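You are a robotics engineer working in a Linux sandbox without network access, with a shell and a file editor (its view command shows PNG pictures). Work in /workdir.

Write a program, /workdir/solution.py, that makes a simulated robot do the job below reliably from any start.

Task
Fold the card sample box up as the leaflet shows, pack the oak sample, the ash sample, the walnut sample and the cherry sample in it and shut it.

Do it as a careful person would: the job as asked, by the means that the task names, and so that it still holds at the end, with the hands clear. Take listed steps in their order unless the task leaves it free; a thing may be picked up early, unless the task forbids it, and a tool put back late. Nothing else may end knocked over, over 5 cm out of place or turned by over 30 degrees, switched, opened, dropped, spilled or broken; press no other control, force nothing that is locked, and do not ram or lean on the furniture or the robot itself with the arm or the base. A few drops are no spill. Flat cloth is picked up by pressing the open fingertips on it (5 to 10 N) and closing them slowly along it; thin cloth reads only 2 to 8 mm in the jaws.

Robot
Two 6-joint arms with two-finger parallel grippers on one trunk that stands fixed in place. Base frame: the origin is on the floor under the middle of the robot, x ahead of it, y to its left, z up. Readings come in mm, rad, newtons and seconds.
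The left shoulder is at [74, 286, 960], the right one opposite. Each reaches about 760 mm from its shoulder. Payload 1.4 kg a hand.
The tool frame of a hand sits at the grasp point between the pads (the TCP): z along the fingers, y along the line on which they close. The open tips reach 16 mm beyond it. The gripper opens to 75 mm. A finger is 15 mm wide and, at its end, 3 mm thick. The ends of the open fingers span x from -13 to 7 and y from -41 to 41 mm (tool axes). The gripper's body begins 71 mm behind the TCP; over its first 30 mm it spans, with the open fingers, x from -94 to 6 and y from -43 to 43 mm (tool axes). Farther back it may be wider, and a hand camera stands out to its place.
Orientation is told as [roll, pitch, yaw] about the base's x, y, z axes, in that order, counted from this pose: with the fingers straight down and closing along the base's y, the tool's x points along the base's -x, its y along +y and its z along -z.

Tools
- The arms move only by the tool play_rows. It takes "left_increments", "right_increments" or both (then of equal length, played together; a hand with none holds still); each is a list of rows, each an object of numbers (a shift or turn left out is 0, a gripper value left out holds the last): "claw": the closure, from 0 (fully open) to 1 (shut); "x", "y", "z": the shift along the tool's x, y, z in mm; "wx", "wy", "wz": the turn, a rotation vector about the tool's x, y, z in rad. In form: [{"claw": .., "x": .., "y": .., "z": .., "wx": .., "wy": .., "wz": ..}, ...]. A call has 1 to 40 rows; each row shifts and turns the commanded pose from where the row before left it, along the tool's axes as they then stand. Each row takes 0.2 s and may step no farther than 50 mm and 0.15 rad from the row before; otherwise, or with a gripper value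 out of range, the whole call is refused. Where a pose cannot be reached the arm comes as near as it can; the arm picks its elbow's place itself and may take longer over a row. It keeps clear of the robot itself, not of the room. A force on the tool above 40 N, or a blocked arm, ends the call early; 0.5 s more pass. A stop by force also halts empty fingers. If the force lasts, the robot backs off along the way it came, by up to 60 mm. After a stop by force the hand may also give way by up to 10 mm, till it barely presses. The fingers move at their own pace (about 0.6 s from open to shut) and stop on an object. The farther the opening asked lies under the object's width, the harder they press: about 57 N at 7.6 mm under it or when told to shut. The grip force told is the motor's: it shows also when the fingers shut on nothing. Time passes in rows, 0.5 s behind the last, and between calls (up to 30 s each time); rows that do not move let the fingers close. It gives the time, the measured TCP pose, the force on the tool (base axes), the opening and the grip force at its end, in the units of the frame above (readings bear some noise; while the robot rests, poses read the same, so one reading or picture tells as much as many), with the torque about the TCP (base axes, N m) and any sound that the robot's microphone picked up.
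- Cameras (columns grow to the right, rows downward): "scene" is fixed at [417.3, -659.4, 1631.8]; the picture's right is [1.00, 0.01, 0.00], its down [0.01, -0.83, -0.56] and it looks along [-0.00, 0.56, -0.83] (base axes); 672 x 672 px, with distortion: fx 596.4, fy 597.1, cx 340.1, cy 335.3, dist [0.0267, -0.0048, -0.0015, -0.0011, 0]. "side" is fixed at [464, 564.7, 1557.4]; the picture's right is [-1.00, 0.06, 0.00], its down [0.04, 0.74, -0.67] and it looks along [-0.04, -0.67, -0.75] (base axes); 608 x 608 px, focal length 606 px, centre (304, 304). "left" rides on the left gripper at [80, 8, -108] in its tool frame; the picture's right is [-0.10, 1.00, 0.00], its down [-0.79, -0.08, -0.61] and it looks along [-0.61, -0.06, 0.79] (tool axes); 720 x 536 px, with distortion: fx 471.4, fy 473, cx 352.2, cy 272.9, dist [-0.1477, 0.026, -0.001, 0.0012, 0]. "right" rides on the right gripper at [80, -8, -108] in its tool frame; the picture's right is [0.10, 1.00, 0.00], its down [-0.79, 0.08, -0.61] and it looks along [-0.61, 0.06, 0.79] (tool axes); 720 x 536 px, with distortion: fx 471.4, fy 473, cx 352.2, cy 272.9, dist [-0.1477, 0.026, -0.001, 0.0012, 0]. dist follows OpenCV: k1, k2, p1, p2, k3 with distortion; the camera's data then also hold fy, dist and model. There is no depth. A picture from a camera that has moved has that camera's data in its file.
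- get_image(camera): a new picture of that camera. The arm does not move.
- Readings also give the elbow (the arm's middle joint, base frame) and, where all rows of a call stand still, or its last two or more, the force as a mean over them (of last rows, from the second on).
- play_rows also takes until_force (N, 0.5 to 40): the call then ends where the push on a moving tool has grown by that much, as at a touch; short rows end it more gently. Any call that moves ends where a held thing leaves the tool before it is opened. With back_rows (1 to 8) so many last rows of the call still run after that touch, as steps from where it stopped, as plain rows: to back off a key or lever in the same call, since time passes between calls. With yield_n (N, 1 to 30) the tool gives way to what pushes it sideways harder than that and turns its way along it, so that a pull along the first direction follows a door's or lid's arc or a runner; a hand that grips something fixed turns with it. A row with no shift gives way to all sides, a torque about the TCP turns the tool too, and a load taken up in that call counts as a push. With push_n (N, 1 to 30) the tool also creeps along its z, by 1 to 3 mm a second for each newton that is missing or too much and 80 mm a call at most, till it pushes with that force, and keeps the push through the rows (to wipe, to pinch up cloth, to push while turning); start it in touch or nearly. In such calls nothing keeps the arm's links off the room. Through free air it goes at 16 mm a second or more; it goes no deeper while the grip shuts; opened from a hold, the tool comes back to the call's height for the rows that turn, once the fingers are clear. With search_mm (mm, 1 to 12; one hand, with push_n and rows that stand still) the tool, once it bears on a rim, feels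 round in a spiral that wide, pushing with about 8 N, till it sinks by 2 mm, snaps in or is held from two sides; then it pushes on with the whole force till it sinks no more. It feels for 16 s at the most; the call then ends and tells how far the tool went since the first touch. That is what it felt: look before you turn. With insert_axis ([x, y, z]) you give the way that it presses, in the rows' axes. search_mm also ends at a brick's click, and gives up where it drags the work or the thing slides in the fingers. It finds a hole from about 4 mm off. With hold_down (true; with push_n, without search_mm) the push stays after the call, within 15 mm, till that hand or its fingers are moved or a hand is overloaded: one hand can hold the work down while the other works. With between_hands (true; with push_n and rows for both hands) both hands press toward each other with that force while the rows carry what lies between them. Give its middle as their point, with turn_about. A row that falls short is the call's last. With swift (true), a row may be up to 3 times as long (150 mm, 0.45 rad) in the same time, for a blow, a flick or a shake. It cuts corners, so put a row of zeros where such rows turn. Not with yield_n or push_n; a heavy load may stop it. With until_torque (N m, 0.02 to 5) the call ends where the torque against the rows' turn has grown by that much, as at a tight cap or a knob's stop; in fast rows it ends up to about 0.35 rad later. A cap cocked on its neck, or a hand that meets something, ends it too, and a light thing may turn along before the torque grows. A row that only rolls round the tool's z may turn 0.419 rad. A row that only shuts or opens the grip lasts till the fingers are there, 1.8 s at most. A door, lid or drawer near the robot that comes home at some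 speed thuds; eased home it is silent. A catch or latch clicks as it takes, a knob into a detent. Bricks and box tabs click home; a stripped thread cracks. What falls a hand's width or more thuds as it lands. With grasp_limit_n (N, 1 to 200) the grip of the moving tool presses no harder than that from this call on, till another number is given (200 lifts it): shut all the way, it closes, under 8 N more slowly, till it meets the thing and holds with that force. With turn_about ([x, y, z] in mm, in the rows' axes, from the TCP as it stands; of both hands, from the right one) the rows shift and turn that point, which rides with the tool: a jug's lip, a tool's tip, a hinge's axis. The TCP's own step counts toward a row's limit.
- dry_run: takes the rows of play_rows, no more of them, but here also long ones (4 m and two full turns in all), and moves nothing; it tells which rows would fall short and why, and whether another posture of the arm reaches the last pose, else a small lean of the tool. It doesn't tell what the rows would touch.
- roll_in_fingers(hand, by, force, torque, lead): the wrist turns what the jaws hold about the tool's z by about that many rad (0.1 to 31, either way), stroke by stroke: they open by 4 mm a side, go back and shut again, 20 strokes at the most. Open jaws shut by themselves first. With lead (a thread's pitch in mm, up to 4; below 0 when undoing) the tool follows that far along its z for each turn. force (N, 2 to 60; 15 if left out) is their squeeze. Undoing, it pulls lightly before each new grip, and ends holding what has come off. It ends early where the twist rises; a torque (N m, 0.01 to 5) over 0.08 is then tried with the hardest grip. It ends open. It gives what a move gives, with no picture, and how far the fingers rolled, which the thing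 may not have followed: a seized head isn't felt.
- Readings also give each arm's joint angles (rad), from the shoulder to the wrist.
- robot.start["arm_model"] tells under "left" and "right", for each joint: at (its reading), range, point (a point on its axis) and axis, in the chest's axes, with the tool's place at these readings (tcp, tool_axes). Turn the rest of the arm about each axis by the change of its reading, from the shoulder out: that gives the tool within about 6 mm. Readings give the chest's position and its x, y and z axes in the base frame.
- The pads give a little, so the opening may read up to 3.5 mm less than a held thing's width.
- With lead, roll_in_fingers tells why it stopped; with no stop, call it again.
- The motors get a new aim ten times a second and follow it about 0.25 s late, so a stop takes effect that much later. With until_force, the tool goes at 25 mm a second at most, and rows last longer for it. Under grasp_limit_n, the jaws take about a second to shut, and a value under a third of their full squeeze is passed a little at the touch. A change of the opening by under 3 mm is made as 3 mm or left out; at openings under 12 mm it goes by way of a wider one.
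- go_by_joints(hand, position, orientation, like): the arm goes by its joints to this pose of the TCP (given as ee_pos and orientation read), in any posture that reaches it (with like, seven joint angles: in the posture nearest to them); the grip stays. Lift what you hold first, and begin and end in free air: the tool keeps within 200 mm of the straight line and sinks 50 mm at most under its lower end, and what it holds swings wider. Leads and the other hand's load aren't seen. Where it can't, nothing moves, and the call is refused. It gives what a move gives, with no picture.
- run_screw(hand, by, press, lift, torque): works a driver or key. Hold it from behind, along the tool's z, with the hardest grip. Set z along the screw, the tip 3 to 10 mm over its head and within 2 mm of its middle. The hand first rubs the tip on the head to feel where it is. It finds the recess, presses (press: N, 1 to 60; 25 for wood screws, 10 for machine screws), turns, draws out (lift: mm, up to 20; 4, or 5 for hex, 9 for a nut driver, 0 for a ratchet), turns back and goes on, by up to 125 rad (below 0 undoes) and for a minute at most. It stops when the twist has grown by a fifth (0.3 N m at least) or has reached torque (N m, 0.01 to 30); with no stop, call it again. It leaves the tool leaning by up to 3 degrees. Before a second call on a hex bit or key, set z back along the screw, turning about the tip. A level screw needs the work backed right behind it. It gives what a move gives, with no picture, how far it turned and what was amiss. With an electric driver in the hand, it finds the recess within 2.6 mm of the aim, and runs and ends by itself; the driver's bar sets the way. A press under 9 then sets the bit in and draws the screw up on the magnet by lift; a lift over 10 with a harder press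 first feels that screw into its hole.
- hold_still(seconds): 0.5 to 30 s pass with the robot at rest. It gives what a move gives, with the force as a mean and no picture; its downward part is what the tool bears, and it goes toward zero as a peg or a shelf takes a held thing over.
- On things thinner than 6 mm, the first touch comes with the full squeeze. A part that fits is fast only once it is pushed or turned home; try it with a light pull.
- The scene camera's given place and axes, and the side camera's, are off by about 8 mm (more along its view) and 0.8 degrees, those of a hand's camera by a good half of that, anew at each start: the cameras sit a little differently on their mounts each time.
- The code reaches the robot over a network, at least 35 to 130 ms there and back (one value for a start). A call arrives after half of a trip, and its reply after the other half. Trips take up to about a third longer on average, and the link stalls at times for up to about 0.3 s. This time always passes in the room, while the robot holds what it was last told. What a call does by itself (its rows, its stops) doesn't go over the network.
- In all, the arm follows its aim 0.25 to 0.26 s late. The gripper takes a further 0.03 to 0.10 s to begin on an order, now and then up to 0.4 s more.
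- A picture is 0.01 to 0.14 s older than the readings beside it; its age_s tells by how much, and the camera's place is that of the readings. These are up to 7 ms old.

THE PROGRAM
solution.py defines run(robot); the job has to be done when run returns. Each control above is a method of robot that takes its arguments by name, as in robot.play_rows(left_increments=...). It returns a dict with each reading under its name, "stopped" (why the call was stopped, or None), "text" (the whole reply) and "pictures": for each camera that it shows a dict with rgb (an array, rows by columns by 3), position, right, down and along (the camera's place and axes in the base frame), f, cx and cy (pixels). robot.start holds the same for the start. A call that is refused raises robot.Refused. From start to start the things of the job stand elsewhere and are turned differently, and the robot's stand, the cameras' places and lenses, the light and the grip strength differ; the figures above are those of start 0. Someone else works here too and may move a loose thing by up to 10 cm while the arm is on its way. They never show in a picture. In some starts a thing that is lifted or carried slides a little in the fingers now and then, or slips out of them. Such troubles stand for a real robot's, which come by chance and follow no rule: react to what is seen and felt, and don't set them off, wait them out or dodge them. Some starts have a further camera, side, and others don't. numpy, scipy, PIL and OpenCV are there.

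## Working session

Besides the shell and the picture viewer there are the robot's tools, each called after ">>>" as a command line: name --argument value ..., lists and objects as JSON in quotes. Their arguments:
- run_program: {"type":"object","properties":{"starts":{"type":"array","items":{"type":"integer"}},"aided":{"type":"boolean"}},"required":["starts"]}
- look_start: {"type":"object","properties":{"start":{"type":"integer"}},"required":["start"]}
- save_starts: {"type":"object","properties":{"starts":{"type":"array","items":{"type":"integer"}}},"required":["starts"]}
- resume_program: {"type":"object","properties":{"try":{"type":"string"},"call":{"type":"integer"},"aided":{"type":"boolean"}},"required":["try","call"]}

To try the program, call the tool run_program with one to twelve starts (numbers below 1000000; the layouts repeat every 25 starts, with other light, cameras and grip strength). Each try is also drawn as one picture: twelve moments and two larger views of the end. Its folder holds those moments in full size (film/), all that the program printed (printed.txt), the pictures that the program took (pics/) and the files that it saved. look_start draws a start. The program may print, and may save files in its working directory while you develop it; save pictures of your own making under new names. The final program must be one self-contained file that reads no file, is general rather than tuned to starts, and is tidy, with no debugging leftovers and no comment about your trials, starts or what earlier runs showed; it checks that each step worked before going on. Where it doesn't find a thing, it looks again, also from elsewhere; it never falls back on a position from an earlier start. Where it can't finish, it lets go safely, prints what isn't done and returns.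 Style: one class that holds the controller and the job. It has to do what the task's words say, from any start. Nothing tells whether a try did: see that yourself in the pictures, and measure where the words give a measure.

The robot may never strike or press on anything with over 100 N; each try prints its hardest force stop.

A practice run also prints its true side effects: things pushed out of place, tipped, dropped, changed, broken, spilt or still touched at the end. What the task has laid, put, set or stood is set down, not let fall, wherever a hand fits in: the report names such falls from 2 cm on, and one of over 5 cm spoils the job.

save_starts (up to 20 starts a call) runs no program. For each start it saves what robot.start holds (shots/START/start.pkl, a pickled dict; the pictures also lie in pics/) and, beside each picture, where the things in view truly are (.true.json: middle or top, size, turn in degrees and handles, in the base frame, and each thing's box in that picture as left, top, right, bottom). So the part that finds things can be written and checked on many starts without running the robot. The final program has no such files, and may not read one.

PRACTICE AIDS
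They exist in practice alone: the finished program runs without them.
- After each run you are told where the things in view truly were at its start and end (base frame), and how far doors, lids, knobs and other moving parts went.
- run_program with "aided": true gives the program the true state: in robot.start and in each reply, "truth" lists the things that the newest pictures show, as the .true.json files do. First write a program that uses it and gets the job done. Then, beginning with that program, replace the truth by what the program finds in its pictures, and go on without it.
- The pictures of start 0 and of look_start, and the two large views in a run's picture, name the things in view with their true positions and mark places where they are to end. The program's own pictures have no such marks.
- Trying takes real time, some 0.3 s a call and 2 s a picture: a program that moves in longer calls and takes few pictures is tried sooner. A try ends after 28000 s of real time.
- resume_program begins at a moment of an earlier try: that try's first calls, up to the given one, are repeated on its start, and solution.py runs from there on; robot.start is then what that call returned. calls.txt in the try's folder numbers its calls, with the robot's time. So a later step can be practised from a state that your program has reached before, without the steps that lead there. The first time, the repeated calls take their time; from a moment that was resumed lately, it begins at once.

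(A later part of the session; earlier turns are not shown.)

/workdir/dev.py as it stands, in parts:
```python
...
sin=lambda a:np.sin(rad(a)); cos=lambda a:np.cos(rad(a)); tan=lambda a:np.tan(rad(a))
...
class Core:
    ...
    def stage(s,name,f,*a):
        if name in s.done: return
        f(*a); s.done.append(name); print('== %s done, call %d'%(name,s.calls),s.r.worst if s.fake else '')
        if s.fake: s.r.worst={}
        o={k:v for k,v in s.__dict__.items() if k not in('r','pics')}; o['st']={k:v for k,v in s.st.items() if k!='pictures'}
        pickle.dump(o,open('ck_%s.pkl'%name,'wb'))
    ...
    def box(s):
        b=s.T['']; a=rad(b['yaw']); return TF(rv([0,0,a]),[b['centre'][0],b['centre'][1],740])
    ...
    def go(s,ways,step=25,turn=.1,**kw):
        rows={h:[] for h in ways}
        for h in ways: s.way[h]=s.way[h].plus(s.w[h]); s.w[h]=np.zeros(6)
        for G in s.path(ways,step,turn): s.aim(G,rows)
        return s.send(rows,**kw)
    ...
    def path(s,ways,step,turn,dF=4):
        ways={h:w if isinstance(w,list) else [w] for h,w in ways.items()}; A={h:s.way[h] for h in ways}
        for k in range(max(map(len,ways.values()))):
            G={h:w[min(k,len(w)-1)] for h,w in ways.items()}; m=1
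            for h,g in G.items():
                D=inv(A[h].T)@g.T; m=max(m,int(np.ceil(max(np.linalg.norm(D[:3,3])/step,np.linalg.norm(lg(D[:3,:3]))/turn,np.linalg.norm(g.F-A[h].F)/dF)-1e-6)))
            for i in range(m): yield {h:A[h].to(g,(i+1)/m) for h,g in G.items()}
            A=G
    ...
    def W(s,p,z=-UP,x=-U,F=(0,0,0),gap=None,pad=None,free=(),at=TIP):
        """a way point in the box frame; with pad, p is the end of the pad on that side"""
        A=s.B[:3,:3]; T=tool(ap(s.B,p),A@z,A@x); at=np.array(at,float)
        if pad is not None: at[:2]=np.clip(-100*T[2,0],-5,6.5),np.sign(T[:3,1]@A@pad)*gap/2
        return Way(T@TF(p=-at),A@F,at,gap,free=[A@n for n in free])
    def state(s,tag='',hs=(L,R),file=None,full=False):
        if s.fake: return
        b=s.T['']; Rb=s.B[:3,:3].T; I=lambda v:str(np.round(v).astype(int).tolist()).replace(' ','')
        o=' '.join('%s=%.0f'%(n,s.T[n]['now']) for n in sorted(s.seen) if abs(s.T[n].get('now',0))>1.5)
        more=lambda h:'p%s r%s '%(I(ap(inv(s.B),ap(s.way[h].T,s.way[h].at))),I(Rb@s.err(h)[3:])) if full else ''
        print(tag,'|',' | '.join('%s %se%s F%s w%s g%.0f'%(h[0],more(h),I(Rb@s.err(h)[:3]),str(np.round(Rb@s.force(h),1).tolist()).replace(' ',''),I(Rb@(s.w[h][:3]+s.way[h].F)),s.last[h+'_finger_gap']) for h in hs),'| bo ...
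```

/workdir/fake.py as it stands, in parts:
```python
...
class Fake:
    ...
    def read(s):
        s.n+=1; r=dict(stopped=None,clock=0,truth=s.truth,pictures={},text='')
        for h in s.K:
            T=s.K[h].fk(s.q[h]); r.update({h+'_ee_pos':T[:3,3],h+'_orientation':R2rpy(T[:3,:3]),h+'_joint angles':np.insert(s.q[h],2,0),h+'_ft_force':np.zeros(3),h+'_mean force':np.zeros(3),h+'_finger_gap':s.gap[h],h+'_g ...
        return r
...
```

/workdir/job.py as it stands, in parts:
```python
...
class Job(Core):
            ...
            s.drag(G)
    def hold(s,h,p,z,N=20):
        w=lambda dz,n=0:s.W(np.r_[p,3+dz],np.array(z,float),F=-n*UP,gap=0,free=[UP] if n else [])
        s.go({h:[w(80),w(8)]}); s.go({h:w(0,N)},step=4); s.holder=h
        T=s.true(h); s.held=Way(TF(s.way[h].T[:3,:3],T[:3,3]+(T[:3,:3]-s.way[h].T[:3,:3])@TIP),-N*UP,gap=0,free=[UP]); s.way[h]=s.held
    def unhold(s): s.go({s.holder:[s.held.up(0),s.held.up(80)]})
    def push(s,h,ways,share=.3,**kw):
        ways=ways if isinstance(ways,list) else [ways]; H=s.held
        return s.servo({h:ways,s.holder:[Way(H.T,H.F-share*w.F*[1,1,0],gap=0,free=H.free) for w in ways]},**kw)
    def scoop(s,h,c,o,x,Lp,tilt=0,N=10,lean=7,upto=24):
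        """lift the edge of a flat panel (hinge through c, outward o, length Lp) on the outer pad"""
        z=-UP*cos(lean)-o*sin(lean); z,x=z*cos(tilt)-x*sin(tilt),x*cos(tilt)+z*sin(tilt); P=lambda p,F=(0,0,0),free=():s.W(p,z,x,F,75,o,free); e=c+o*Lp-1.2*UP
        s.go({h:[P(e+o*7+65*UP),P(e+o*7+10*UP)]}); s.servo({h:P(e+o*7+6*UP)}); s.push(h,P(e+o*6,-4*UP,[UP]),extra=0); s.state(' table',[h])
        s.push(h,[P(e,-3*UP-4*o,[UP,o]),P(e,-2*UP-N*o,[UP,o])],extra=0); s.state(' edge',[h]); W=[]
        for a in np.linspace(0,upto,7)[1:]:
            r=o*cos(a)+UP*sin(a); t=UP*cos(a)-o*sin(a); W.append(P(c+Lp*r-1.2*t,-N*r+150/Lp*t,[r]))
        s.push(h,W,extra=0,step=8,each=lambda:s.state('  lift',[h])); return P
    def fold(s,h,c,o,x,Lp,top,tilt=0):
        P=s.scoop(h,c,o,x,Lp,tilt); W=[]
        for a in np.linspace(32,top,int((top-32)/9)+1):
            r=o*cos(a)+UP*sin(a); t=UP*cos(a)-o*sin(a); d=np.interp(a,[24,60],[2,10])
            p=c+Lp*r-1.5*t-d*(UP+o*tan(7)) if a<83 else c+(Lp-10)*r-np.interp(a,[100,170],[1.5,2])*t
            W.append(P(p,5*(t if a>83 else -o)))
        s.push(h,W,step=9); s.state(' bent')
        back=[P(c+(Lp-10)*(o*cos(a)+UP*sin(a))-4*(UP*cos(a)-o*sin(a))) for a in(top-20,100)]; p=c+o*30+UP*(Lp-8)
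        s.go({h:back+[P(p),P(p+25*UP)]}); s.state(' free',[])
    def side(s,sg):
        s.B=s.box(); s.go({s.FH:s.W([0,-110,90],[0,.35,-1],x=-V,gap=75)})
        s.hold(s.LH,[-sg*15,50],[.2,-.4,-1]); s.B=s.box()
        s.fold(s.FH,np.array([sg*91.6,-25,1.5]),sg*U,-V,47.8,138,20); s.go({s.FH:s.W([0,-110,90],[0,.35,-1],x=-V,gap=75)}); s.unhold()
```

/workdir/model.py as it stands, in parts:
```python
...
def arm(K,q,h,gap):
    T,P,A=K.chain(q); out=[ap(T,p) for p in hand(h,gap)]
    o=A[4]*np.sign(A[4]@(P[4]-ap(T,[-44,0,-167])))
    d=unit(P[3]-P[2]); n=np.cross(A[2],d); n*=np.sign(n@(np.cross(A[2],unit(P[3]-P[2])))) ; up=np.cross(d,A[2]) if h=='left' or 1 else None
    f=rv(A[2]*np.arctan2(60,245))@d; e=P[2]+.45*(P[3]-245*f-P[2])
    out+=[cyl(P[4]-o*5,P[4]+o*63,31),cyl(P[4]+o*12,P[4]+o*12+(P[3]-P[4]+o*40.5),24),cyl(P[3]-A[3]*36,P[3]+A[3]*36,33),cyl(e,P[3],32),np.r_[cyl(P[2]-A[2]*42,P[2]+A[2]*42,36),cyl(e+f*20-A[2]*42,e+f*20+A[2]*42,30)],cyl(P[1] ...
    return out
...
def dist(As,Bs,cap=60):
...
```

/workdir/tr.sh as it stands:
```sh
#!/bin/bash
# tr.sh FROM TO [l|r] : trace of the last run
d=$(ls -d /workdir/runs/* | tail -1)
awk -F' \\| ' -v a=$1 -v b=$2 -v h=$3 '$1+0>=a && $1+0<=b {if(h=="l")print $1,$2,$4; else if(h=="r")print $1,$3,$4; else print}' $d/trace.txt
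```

```bash
cd /workdir && python3 - <<'E'
s=open('fake.py').read()
s=s.replace("        for h in s.K:\n            x=model.dist(A[h][:-2]","        C={h:model.arm(s.K[h],d.qc[h],h,s.gap[h]) for h in s.K}; x=model.dist(C['left'],C['right'],30)\n        if x[0]<30: o.append(('cmd arms',x[0],x[1:]))\n        for h in s.K:\n            x=model.dist(C[h][:-2]")
open('fake.py','w').write(s)
E
CK=place python3 fake.py 12 2>&1 | tail -1
python3 - <<'E'
s=open('/workdir/job.py').read()
s=s.replace("share=.3","share=.55").replace("N=10,lean=7,upto=24","N=8.5,lean=8,upto=28").replace("s.push(h,W,extra=0,step=8,each=lambda:s.state('  lift',[h]))","s.push(h,W,extra=0,step=8)").replace("-N*r+150/Lp*t","-N*r+min(a/12,1)*150/Lp*t").replace("np.linspace(32,top,int((top-32)/9)+1)","np.linspace(35,top,int((top-35)/9)+1)").replace("[24,60],[2,10]","[30,65],[1,10]").replace("s.state(' table',[h])","pass").replace("s.state(' edge',[h]); ","")
s=s.replace("s.hold(s.LH,[-sg*15,50],[.2,-.4,-1])","s.hold(s.LH,[-sg*25,50],[.2,-.4,-1],22)")
open('/workdir/job.py','w').write(s)
E
cat > solution.py <<'E'
import sys,re; sys.path.insert(0,'/workdir')
from job import *
def run(robot):
    s=Job(robot,12)
    try:
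        s.stage('far',s.side,1)
        s.stage('near',s.side,-1)
    except RuntimeError as e: print(e)
E
CK=place python3 fake.py 12 2>&1 | tail -2
```

```text
== exp done, call 109 {'left plate': (31, 14, 'call 62'), 'cmd arms': (0, (15, 3), 'call 76'), 'right limit': (1, np.int64(4), 'call 76')}
== far done, call 61 {'arms': (0, (15, 4), 'call 58'), 'right limit': (9, np.int64(4), 'call 45'), 'cmd arms': (5, (15, 4), 'call 39')}
== near done, call 91 {'arms': (20, (10, 8), 'call 87')}
```

```bash
cd /workdir && python3 - <<'E'
s=open('/workdir/job.py').read()
s=s.replace("def hold(s,h,p,z,N=20):","def hold(s,h,p,z,N=20,x=-U):").replace("np.array(z,float),F=-n*UP","np.array(z,float),np.array(x,float),F=-n*UP")
s=s.replace("z,x=z*cos(tilt)-x*sin(tilt),x*cos(tilt)+z*sin(tilt); P=","z,x=z*cos(tilt)-x*sin(tilt),x*cos(tilt)+z*sin(tilt)\n        P=")
a=s.index("    def side(")
s=s[:a]+'''    def side(s,sg):
        s.B=s.box(); x=sg*V; park=s.W([sg*60,-130,80],[0,.35,-1],x=x,gap=75); s.go({s.FH:[s.W([sg*60,-130,90],[0,.35,-1],gap=75),park]})
        s.hold(s.LH,[-sg*20,45],[.15,-.4,-1],22,[-1,-.4*(sg>0),0]); s.B=s.box()
        s.fold(s.FH,np.array([sg*91.6,-25,1.5]),sg*U,x,47.8,138,-sg*20); s.go({s.FH:park}); s.unhold()
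'''
open('/workdir/job.py','w').write(s)
E
CK=place python3 fake.py 12 2>&1 | tail -2
```

```text
== far done, call 61 {'arms': (7, (15, 14), 'call 57')}
== near done, call 91 {'arms': (17, (10, 8), 'call 87')}
```

```bash
cd /workdir && sed -i 's/np.array(\[sg\*91.6,-25,1.5\]),sg\*U,x,47.8,138,-sg\*20/np.array([sg*91.6,-32,1.5]),sg*U,x,47.8,138,-sg*24/; s/\[-sg\*20,45\]/[-sg*35,45]/' job.py && CK=place python3 fake.py 12 2>&1 | tail -2
```

```text
== far done, call 61 {}
== near done, call 91 {}
```

>>> resume_program --try "029_start12" --call 31 --aided true

```text
start 12: the program ran to its end; ended at 115 s after 69 calls; force stops 0; side effects: none; picture: runs/036_start12/film.png
truly, at the start (base frame, mm): card sample box middle [445.0, -132.0, 741.0], turned 14.0 degrees; oak sample middle [467.0, -399.0, 748.0], turned -169.0 degrees; card sample box inside top [445.0, -130.0, 743.0], turned 14.0 degrees; ash sample middle [367.0, -400.0, 748.0], turned 130.0 degrees; walnut sample middle [411.0, 349.0, 748.0], turned 45.0 degrees; cherry sample middle [485.0, 234.0, 748.0], turned 20.0 degrees; card sample box left side middle [333.0, -160.0, 741.0], turned to 0.0 degrees (shut 90.0, open 0.0); card sample box left front ear middle [358.0, -259.0, 741.0], turned to -0.0 degrees (shut 90.0, open 0.0); card sample box front wall middle [470.0, -229.0, 741.0], turned to -0.0 degrees (shut 90.0, open 0.0); card sample box left lid wing middle [294.0, 36.0, 741.0], turned to 0.0 degrees (shut 90.0, open 0.0); card sample box left back ear middle [308.0, -63.0, 741.0], turned to 0.0 degrees (shut 90.0, open 0.0); card sample box wall top middle [477.0, -256.0, 741.0], turned to -0.0 degrees (shut 90.0, open 0.0); card sample box inner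 wall middle [483.0, -282.0, 741.0], turned to 0.0 degrees (shut 90.0, open 0.0); card sample box lid middle [397.0, 59.0, 741.0], turned to 0.0 degrees (shut 90.0, open 0.0); card sample box back wall middle [420.0, -34.0, 741.0], turned to -0.0 degrees (shut 90.0, open 0.0); card sample box lid flap middle [374.0, 147.0, 741.0], turned to 0.0 degrees (shut 90.0, open 0.0)
truly, at the end (base frame, mm): card sample box middle [394.0, -115.0, 742.0], turned 0.0 degrees; oak sample middle [467.0, -399.0, 748.0], turned -169.0 degrees; card sample box inside top [394.0, -113.0, 743.0], turned 0.0 degrees; ash sample middle [367.0, -400.0, 748.0], turned 130.0 degrees; walnut sample middle [411.0, 349.0, 748.0], turned 45.0 degrees; cherry sample middle [485.0, 234.0, 748.0], turned 20.0 degrees; card sample box left front ear middle [295.0, -216.0, 765.0], turned to -0.6 degrees (shut 90.0, open 0.0); card sample box back wall middle [395.0, -14.0, 742.0], turned to -0.0 degrees (shut 90.0, open 0.0); card sample box wall top middle [393.0, -243.0, 742.0], turned to -0.0 degrees (shut 90.0, open 0.0); card sample box inner wall middle [393.0, -270.0, 742.0], turned to 0.1 degrees (shut 90.0, open 0.0); card sample box front wall middle [393.0, -215.0, 742.0], turned to 0.0 degrees (shut 90.0, open 0.0); card sample box right back ear middle [510.0, -15.0, 742.0], turned to 0.0 degrees (shut 90.0, open 0.0); card sample box right side middle [510.0, -115.0, 742.0], turned to 0.0 degrees (shut 90.0, open 0.0); card sample box left back ear middle [297.0, -14.0, 765.0], turned to -0.6 degrees (shut 90.0, open 0.0); card sample box left side middle [296.0, -114.0, 765.0], turned to 74.6 degrees (shut 90.0, open 0.0); card sample box lid middle [396.0, 82.0, 741.0], turned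 to -0.0 degrees (shut 90.0, open 0.0)
truly, parts that move: card sample box left side turns from 90 (shut) to 0 (open) degrees: 0 at the start, 0 to 134.5 on the way, 74.6 at the end; card sample box left front ear turns from 90 (shut) to 0 (open) degrees: -0 at the start, -0.6 to -0 on the way, -0.6 at the end; card sample box front wall turns from 90 (shut) to 0 (open) degrees: -0 at the start, -0 to -0 on the way, 0 at the end; card sample box left lid wing turns from 90 (shut) to 0 (open) degrees: 0 at the start, 0 to 0 on the way, 0 at the end; card sample box left back ear turns from 90 (shut) to 0 (open) degrees: 0 at the start, -0.6 to 0 on the way, -0.6 at the end; card sample box wall top turns from 90 (shut) to 0 (open) degrees: -0 at the start, -0.1 to -0 on the way, -0 at the end; card sample box inner wall turns from 90 (shut) to 0 (open) degrees: 0 at the start, 0 to 0.1 on the way, 0.1 at the end; card sample box lid turns from 90 (shut) to 0 (open) degrees: 0 at the start, 0 to 0 on the way, -0 at the end
resumed runs/029_start12/ck_place.pkl
 bent | l e[0,0,1] F[0.4,-1.3,-20.9] w[0,-2,-22] g0 | r e[0,0,0] F[-0.2,0.3,0.7] w[0,0,0] g75 | box [-4,-1,1] 0  
 free |  | box [-4,-1,1] 0  
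== far done, call 64 
 bent | l e[1,0,1] F[-1.2,-2.5,-21.0] w[-2,-3,-22] g0 | r e[-3,-2,-1] F[4.1,0.8,-0.5] w[4,1,0] g75 | box [2,3,1] 0  ls=134
 free |  | box [2,3,1] 0  ls=75
== near done, call 100
```

```bash
cd /workdir && ./tr.sh 38 100 r | sed 's/ r\[[^]]*\]//; s/ g75//'
```

```text
38 r p[145,-32,0] e[-1,-1,0] F[0.8,1.4,-5.7] w[0,0,-4] box [0,0,1] 1  
39 r p[139,-32,0] e[-1,0,1] F[-3.0,1.2,-3.5] w[-3,0,-3] box [0,0,1] 1  
40 r p[139,-32,0] e[0,0,2] F[-9.3,0.8,-1.0] w[-8,1,-2] box [0,0,1] 1  
41 r p[139,-32,4] e[0,0,0] F[-9.0,1.0,1.8] w[-9,1,1] box [-1,0,1] 1  rs=2
42 r p[139,-32,8] e[-1,0,0] F[-9.5,0.9,2.5] w[-9,1,1] box [-1,0,1] 1  rs=7
43 r p[138,-32,12] e[0,0,-4] F[-9.8,0.9,2.7] w[-9,1,1] box [-1,0,1] 1  rs=8
44 r p[137,-32,16] e[1,-1,-5] F[-10.1,0.8,2.7] w[-9,0,1] box [-1,0,1] 1  rs=10
45 r p[136,-32,19] e[-48,3,-6] F[-3.2,1.1,1.2] w[-10,0,2] box [-4,-1,1] 0  
46 r p[134,-32,23] e[-73,2,-15] F[-0.6,0.8,-1.7] w[-9,1,-2] box [-4,-1,1] 0  
47 r p[131,-32,25] e[-49,2,-21] F[2.4,1.2,-3.7] w[-3,2,-5] box [-4,-1,1] 0  
48 r p[126,-32,29] e[6,3,-5] F[0.3,-0.9,1.2] w[2,0,-1] box [-4,-1,1] 0  
49 r p[120,-32,32] e[5,1,0] F[-0.4,-1.2,2.1] w[0,-1,1] box [-4,-1,1] 0  
50 r p[113,-32,34] e[1,-1,0] F[-0.2,-0.8,1.5] w[0,-1,1] box [-4,-1,1] 0  
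51 r p[106,-32,37] e[-1,-1,1] F[-0.2,-0.7,1.9] w[0,-1,1] box [-4,-1,1] 0  
52 r p[99,-32,39] e[-1,-1,0] F[0.1,-0.2,1.2] w[0,-1,1] box [-4,-1,1] 0  
53 r p[92,-32,39] e[0,-1,-1] F[0.3,0.1,0.6] w[0,-1,1] box [-4,-1,1] 0  
54 r p[86,-32,39] e[-1,-2,-3] F[0.2,0.2,-0.0] w[0,-1,0] box [-4,-1,1] 0  
55 r p[80,-32,38] e[-1,-2,-4] F[0.5,0.5,-0.8] w[0,-1,0] box [-4,-1,1] 0  
56 r p[75,-32,35] e[1,-2,-2] F[0.2,0.2,-0.3] w[0,-1,0] box [-4,-1,1] 0  
57 r p[69,-32,32] e[3,-2,-3] F[0.3,0.4,-0.4] w[1,-1,0] box [-4,-1,1] 0  
58 r p[65,-32,28] e[4,-2,-2] F[0.1,0.4,-0.1] w[1,-1,0] box [-4,-1,1] 0  
59 r p[65,-32,28] e[2,-1,0] F[-0.3,0.5,0.1] w[0,-1,0] box [-4,-1,1] 0  
60 r p[65,-32,28] e[-1,0,0] F[-0.2,0.4,0.5] w[0,0,0] box [-4,-1,1] 0  
61 r p[65,-32,28] e[0,0,0] F[-0.2,0.3,0.7] w[0,0,0] box [-4,-1,1] 0  
62 r p[122,-32,66] e[-3,0,-4] F[-0.5,-1.6,3.3] w[0,0,0] box [-4,-1,1] 0  
63 r p[60,-130,80] e[1,1,0] F[0.2,-1.0,-0.1] w[0,0,0] box [-4,-1,1] 0  
64 r p[60,-130,80] e[0,1,0] F[0.2,-0.9,-0.2] w[0,0,0] box [-4,-1,2] 0  
65 r p[-60,-130,80] e[1,1,1] F[0.1,0.0,-0.3] w[0,0,0] box [0,0,2] 0  
66 r p[-60,-130,80] e[1,1,1] F[0.2,0.0,-0.3] w[0,0,0] box [0,0,2] 0  
67 r p[-60,-130,80] e[1,1,1] F[0.1,-0.0,-0.0] w[0,0,0] box [0,0,1] 0  
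68 r p[-146,-32,10] e[-3,0,-1] F[0.2,0.0,-1.6] w[0,0,0] box [0,0,1] 0  
69 r p[-146,-32,6] e[-3,-1,-2] F[0.2,0.3,-2.3] w[0,0,0] box [0,0,1] 0  
70 r p[-146,-32,6] e[-3,0,-2] F[0.4,-0.2,-0.1] w[0,0,2] box [0,0,1] 0  
71 r p[-146,-32,6] e[-1,0,-2] F[0.4,-0.8,3.0] w[0,-1,3] box [0,0,1] 0  
72 r p[-146,-32,6] e[1,1,-1] F[0.3,-1.1,4.9] w[0,-1,6] box [0,0,1] 0  
73 r p[-146,-32,3] e[2,-1,1] F[0.2,-0.3,-1.0] w[0,-2,5] box [0,0,1] 0  
74 r p[-145,-32,0] e[-9,-12,-6] F[-0.3,-0.3,-4.7] w[0,-2,-4] box [0,0,1] 0  
75 r p[-139,-32,0] e[0,-6,-5] F[3.4,-0.6,5.9] w[4,0,-3] box [1,0,1] 0  
76 r p[-139,-32,0] e[-2,-7,-6] F[8.2,0.4,7.4] w[8,2,-2] box [1,0,1] 0  
77 r p[-139,-32,4] e[-3,-7,-3] F[8.1,1.5,12.2] w[9,3,1] box [1,0,1] 0  ls=8
78 r p[-139,-32,8] e[-2,-5,-1] F[8.9,2.8,10.9] w[9,3,4] box [2,2,1] 0  ls=16
79 r p[-138,-32,12] e[-2,-4,0] F[9.5,4.0,8.9] w[9,4,4] box [2,2,1] 0  ls=22
80 r p[-137,-32,16] e[-1,-3,-1] F[9.3,4.2,9.1] w[10,5,2] box [2,3,1] -1  ls=26
81 r p[-136,-32,19] e[2,1,2] F[9.4,4.2,6.1] w[10,5,2] box [2,3,1] -1  ls=37
82 r p[-134,-32,23] e[33,20,12] F[6.2,2.8,2.5] w[9,6,-1] box [2,3,1] -1  ls=79
83 r p[-131,-32,25] e[16,25,10] F[0.2,1.5,-3.5] w[1,6,-7] box [2,3,1] -1  ls=60
84 r p[-126,-32,29] e[1,10,1] F[0.2,-1.0,0.7] w[1,3,-7] box [2,3,1] -1  ls=42
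85 r p[-120,-32,32] e[-5,-1,-7] F[0.2,-1.5,3.9] w[1,1,-5] box [2,3,1] -1  ls=42
86 r p[-113,-32,34] e[-7,-2,-4] F[1.1,-1.5,4.9] w[1,-1,1] box [2,3,1] -1  ls=50
87 r p[-106,-32,37] e[-7,-2,-1] F[1.8,-1.3,4.7] w[1,-1,3] box [2,3,1] -1  ls=62
88 r p[-99,-32,39] e[-5,-2,1] F[2.3,-0.5,1.5] w[1,-1,3] box [2,3,1] -1  ls=75
89 r p[-92,-32,39] e[-5,-1,0] F[2.7,-0.2,0.3] w[2,-1,2] box [2,3,1] -1  ls=82
90 r p[-86,-32,39] e[-10,-2,-2] F[3.1,-0.6,1.6] w[2,0,0] box [2,3,1] -1  ls=84
91 r p[-80,-32,38] e[-12,-2,-2] F[3.9,-0.5,0.7] w[3,0,0] box [2,3,1] -1  ls=90
92 r p[-75,-32,35] e[-9,-2,-1] F[4.2,-0.1,-1.6] w[3,0,-1] box [2,3,1] -1  ls=105
93 r p[-69,-32,32] e[-3,-2,-2] F[4.1,0.4,-2.7] w[3,0,-2] box [2,3,1] -1  ls=123
94 r p[-65,-32,28] e[-3,-2,-1] F[3.6,0.4,-1.9] w[3,0,-2] box [2,3,1] -1  ls=134
95 r p[-65,-32,28] e[-3,-2,-1] F[3.8,0.6,-1.4] w[3,0,-2] box [2,3,1] 0  ls=134
96 r p[-65,-32,28] e[-3,-2,-2] F[3.9,0.7,-0.8] w[3,0,-1] box [2,3,1] 0  ls=134
97 r p[-65,-32,28] e[-3,-2,-1] F[4.1,0.8,-0.5] w[3,0,-1] box [2,3,1] 0  ls=134
98 r p[-122,-32,66] e[-3,-2,-1] F[-0.2,-1.4,6.7] w[0,0,0] box [2,3,1] 0  ls=75
99 r p[-60,-130,80] e[-4,-2,-2] F[-0.0,-0.8,4.1] w[0,0,0] box [2,3,1] 0  ls=75
100 r p[-60,-130,80] e[-4,-2,-2] F[-0.1,-0.8,3.9] w[0,0,0] box [2,2,2] 0  ls=75
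```

```bash
cd /workdir && ls -la && cat lib.py
```

```text
total 140
drwxr-xr-x  8 agent agent 4096 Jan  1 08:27 .
drwxr-xr-x 22 root  root  4096 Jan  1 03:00 ..
drwxr-xr-x  2 agent agent 4096 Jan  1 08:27 __pycache__
-rw-r--r--  1 agent agent 1609 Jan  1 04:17 cal1.py
-rw-r--r--  1 agent agent 1097 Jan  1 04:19 cal2.py
-rw-r--r--  1 agent agent 8239 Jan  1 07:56 core.py
-rw-r--r--  1 agent agent 8790 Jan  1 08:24 dev.py
-rw-r--r--  1 agent agent 2801 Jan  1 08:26 fake.py
-rw-r--r--  1 agent agent 3109 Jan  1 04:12 fit0.py
-rw-r--r--  1 agent agent 3460 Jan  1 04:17 fit1.py
-rw-r--r--  1 agent agent 1719 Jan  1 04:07 geo0.py
-rw-r--r--  1 agent agent 1702 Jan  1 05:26 id1.py
-rw-r--r--  1 agent agent 3576 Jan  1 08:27 job.py
-rw-r--r--  1 agent agent  521 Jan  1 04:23 last.py
-rw-r--r--  1 agent agent 6747 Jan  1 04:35 lib.py
-rw-r--r--  1 agent agent 5973 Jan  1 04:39 model.py
-rw-r--r--  1 agent agent  653 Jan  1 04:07 mont.py
drwxr-xr-x  2 agent agent 4096 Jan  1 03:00 pics
-rw-r--r--  1 agent agent  801 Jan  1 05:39 reach.py
-rw-r--r--  1 agent agent  586 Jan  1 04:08 rect0.py
-rw-r--r--  1 agent agent 1723 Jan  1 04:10 rect1.py
drwxr-xr-x 38 agent agent 4096 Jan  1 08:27 runs
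drwxr-xr-x 27 agent agent 4096 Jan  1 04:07 shots
-rw-r--r--  1 agent agent  213 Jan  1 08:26 solution.py
drwxr-xr-x  3 agent agent 4096 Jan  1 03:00 start0
-rwxr-xr-x  1 agent agent  237 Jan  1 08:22 tr.sh
drwxr-xr-x  2 agent agent 4096 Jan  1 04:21 v
import numpy as np, cv2, pickle
from scipy.spatial.transform import Rotation as Rot
from scipy.ndimage import map_coordinates
np.set_printoptions(precision=1,suppress=True,linewidth=160)
R0=np.diag([-1.,1,-1])
def rv(v): return cv2.Rodrigues(np.asarray(v,float))[0]
def lg(R): return Rot.from_matrix(R).as_rotvec()
def TF(R=np.eye(3),p=(0,0,0)):
    T=np.eye(4);T[:3,:3]=R;T[:3,3]=p;return T
def inv(T): return TF(T[:3,:3].T,-T[:3,:3].T@T[:3,3])
def ap(T,P): return np.asarray(P,float)@T[:3,:3].T+T[:3,3]
def unit(v): v=np.asarray(v,float); return v/np.linalg.norm(v)
def ortho(R): u,_,vt=np.linalg.svd(R); return u@vt
def rpy2R(o): return Rot.from_euler('xyz',o).as_matrix()@R0
def R2rpy(R): return Rot.from_matrix(R@R0).as_euler('xyz')
def lerp(A,B,t): return TF(A[:3,:3]@rv(t*lg(A[:3,:3].T@B[:3,:3])),A[:3,3]*(1-t)+B[:3,3]*t)
def about(p,a,q):
    R=rv(np.asarray(a,float)*q); return TF(R,p-R@p)
J6=[0,1,3,4,5,6]
class Kin:
    def __init__(s,start,h):
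        m=start['arm_model'][h]; C=TF(ortho(np.array(start['chest axes']).T),start['chest position'])
        s.at=np.array(m['at'])[J6]; s.rng=np.array(m['range'])[J6]
        s.pt=ap(C,np.array(m['point'])[J6]); s.ax=np.array([unit(C[:3,:3]@m['axis'][j]) for j in J6])
        s.T0=C@TF(ortho(np.array(m['tool_axes']).T),m['tcp'])
    def chain(s,q):
        T=np.eye(4);P=[];A=[]
        for j in range(6):
            P.append(ap(T,s.pt[j]));A.append(T[:3,:3]@s.ax[j]); T=T@about(s.pt[j],s.ax[j],q[j]-s.at[j])
        return T@s.T0,np.array(P),np.array(A)
    def fk(s,q): return s.chain(q)[0]
    def jac(s,q):
        T,P,A=s.chain(q); return T,np.r_[np.cross(A,T[:3,3]-P).T,A.T]
    def ik(s,G,q=None,n=60):
        q=np.array(s.at if q is None else q); W=np.array([1,1,1,200,200,200.])
        for k in range(n):
            T,J=s.jac(q); e=np.r_[G[:3,3]-T[:3,3],lg(G[:3,:3]@T[:3,:3].T)]*W
            if np.linalg.norm(e)<.05: break
            J=J*W[:,None]; d=np.linalg.solve(J.T@J+25*np.eye(6),J.T@e); d*=min(1,.3/abs(d).max())
            q=np.clip(q+d,s.rng[:,0],s.rng[:,1])
        return q,np.linalg.norm(e)
def camT(p): return TF(ortho(np.array([p['right'],p['down'],p['along']]).T),p['position'])
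def proj(p,C,P):
    q=(np.asarray(P,float)-C[:3,3])@C[:3,:3]; z=np.maximum(q[...,2],1)
    x=q[...,0]/z; y=q[...,1]/z; k=p.get('dist')
    if k is not None:
        k1,k2,p1,p2,k3=k; r2=np.minimum(x*x+y*y,2); f=1+k1*r2+k2*r2*r2+k3*r2**3
        x,y=x*f+2*p1*x*y+p2*(r2+2*x*x), y*f+p1*(r2+2*y*y)+2*p2*x*y
    return np.stack([p['f']*x+p['cx'],p.get('fy',p['f'])*y+p['cy']],-1)
def tool(p,z=(0,0,-1),x=(-1,0,0)):
    z=unit(z); x=np.asarray(x,float); x=unit(x-z*(x@z)); return TF(np.c_[x,np.cross(z,x),z],p)
class Dev:
    def __init__(s,robot):
        s.r=robot; s.st=robot.start; s.log=[]; s.last=robot.start
        if 'arm_model' not in s.st: s.st=dict(pickle.load(open('/workdir/shots/0/start.pkl','rb')),**s.st)
        s.kin={h:Kin(s.st,h) for h in('left','right')}
        s.cmd={h:s.meas(h) for h in s.kin}; s.T={}
    def meas(s,h): return TF(rpy2R(s.last[h+'_orientation']),s.last[h+'_ee_pos'])
    def q(s,h): return np.array(s.last[h+'_joint angles'])[J6]
    def note(s,r):
        if 'left_ee_pos' in r: s.last=r
        for t in r.get('truth',[]): s.T[t['name'].replace('card sample box','').strip()]=t
        s.log.append({k:v for k,v in r.items() if k!='text'}); return r
    def pic(s,c): return s.note(s.r.get_image(camera=c))['pictures'][c]
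    def goto(s,h,G):
        s.note(s.r.go_by_joints(hand=h,position=list(G[:3,3]),orientation=list(R2rpy(G[:3,:3])))); s.cmd[h]=G.copy()
    def play(s,ways,step=25,turn=.12,**kw):
        n=max(len(w) for w in ways.values()); rows={h:[] for h in ways}
        for k in range(n):
            G={};m=1
            for h,w in ways.items():
                g=w[min(k,len(w)-1)]; g=g if isinstance(g,tuple) else (g,None)
                G[h]=(s.cmd[h] if g[0] is None else g[0],g[1]); D=inv(s.cmd[h])@G[h][0]
                m=max(m,int(np.ceil(max(np.linalg.norm(D[:3,3])/step,np.linalg.norm(lg(D[:3,:3]))/turn))))
            for h in ways:
                A=s.cmd[h]
                for i in range(m):
                    B=lerp(A,G[h][0],(i+1)/m); D=inv(s.cmd[h])@B; s.cmd[h]=B
                    row=dict(zip(['x','y','z','wx','wy','wz'],map(float,np.round(np.r_[D[:3,3],lg(D[:3,:3])],6))))
                    if G[h][1] is not None: row['claw']=float(G[h][1])
                    rows[h].append(row)
        N=len(next(iter(rows.values())))
        for a in range(0,N,40):
            r=s.note(s.r.play_rows(**{h+'_increments':v[a:a+40] for h,v in rows.items()},**kw))
            if r['stopped']:
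                print('STOPPED',r['stopped'])
                for h in ways: s.cmd[h]=s.meas(h)
                break
            short=[k+': '+v for k,v in r.items() if 'out of reach' in k]
            if short: print('SHORT',short); s.save(); raise RuntimeError('short')
        return r
    def save(s,n='log.pkl'): pickle.dump((s.st,s.log),open(n,'wb'))
    def box(s):
        b=s.T['']; a=np.radians(b['yaw']); return TF(rv([0,0,a]),[b['centre'][0],b['centre'][1],740])
def grav(K,q):
    T,P,A=K.chain(q); cs=[(P[1]+P[2])/2,(P[2]+P[3])/2,(P[3]+P[4])/2,P[4],ap(T,[-40,0,-100])]; m=[1.2,.9,.45,.4,.7]
    return np.array([sum(m[k]*np.cross(cs[k]-P[j],[0,0,-9.81e-3])@A[j] for k in range(max(j-1,0),5)) for j in range(6)])
def trueT(K,x,q): return TF(rv(x[27:30]),x[24:27])@K.fk(q+x[:6]+x[12:18]*grav(K,q))
class Exp(Dev):
    def __init__(s,robot,start=1):
        super().__init__(robot); s.note(robot.start); X=pickle.load(open('/workdir/v/calx.pkl','rb')); s.X={h:X[start,h] for h in s.kin}
        s.seed={h:s.q(h) for h in s.kin}
    def true(s,h): return trueT(s.kin[h],s.X[h],s.q(h))@inv(s.kin[h].fk(s.q(h)))@s.meas(h)
    def tip(s,h): return ap(inv(s.B),ap(s.true(h),[0,0,16]))
    def c(s,h,G):
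        K=s.kin[h]; q=s.seed[h]; C=G
        for k in range(3):
            q,e=K.ik(C,q); C=G@inv(trueT(K,s.X[h],q))@K.fk(q)
        if e>1: print('UNREACH',h,G[:3,3],e,q)
        else: s.seed[h]=q
        return C
    def P(s,h,p,z=(0,0,-1),x=(-1,0,0),at=(0,0,16)): return s.c(h,s.B@tool(p,z,x)@TF(p=-np.array(at,float)))
    def state(s,tag='',hs=('left','right')):
        ab=lambda n:''.join(w[0] for w in n.split())+('f' if n.endswith('flap') else '')
        r=s.log[-1]; T={t['name'].replace('card sample box','').strip():t for t in r.get('truth',[])}
        b=T.get('',s.T['']); 
        o=' '.join('%s=%.0f'%(ab(n),t['now']) for n,t in sorted(T.items()) if abs(t.get('now',0))>.7)
        print(tag,'|',' '.join('%s %s F%s'%(h[0],s.tip(h),np.round(s.last[h+'_ft_force']).astype(int)) for h in hs),'| box',np.array(b['centre']).astype(int),int(b['yaw']),b['tilt'],o,s.last.get('sound',''))
```

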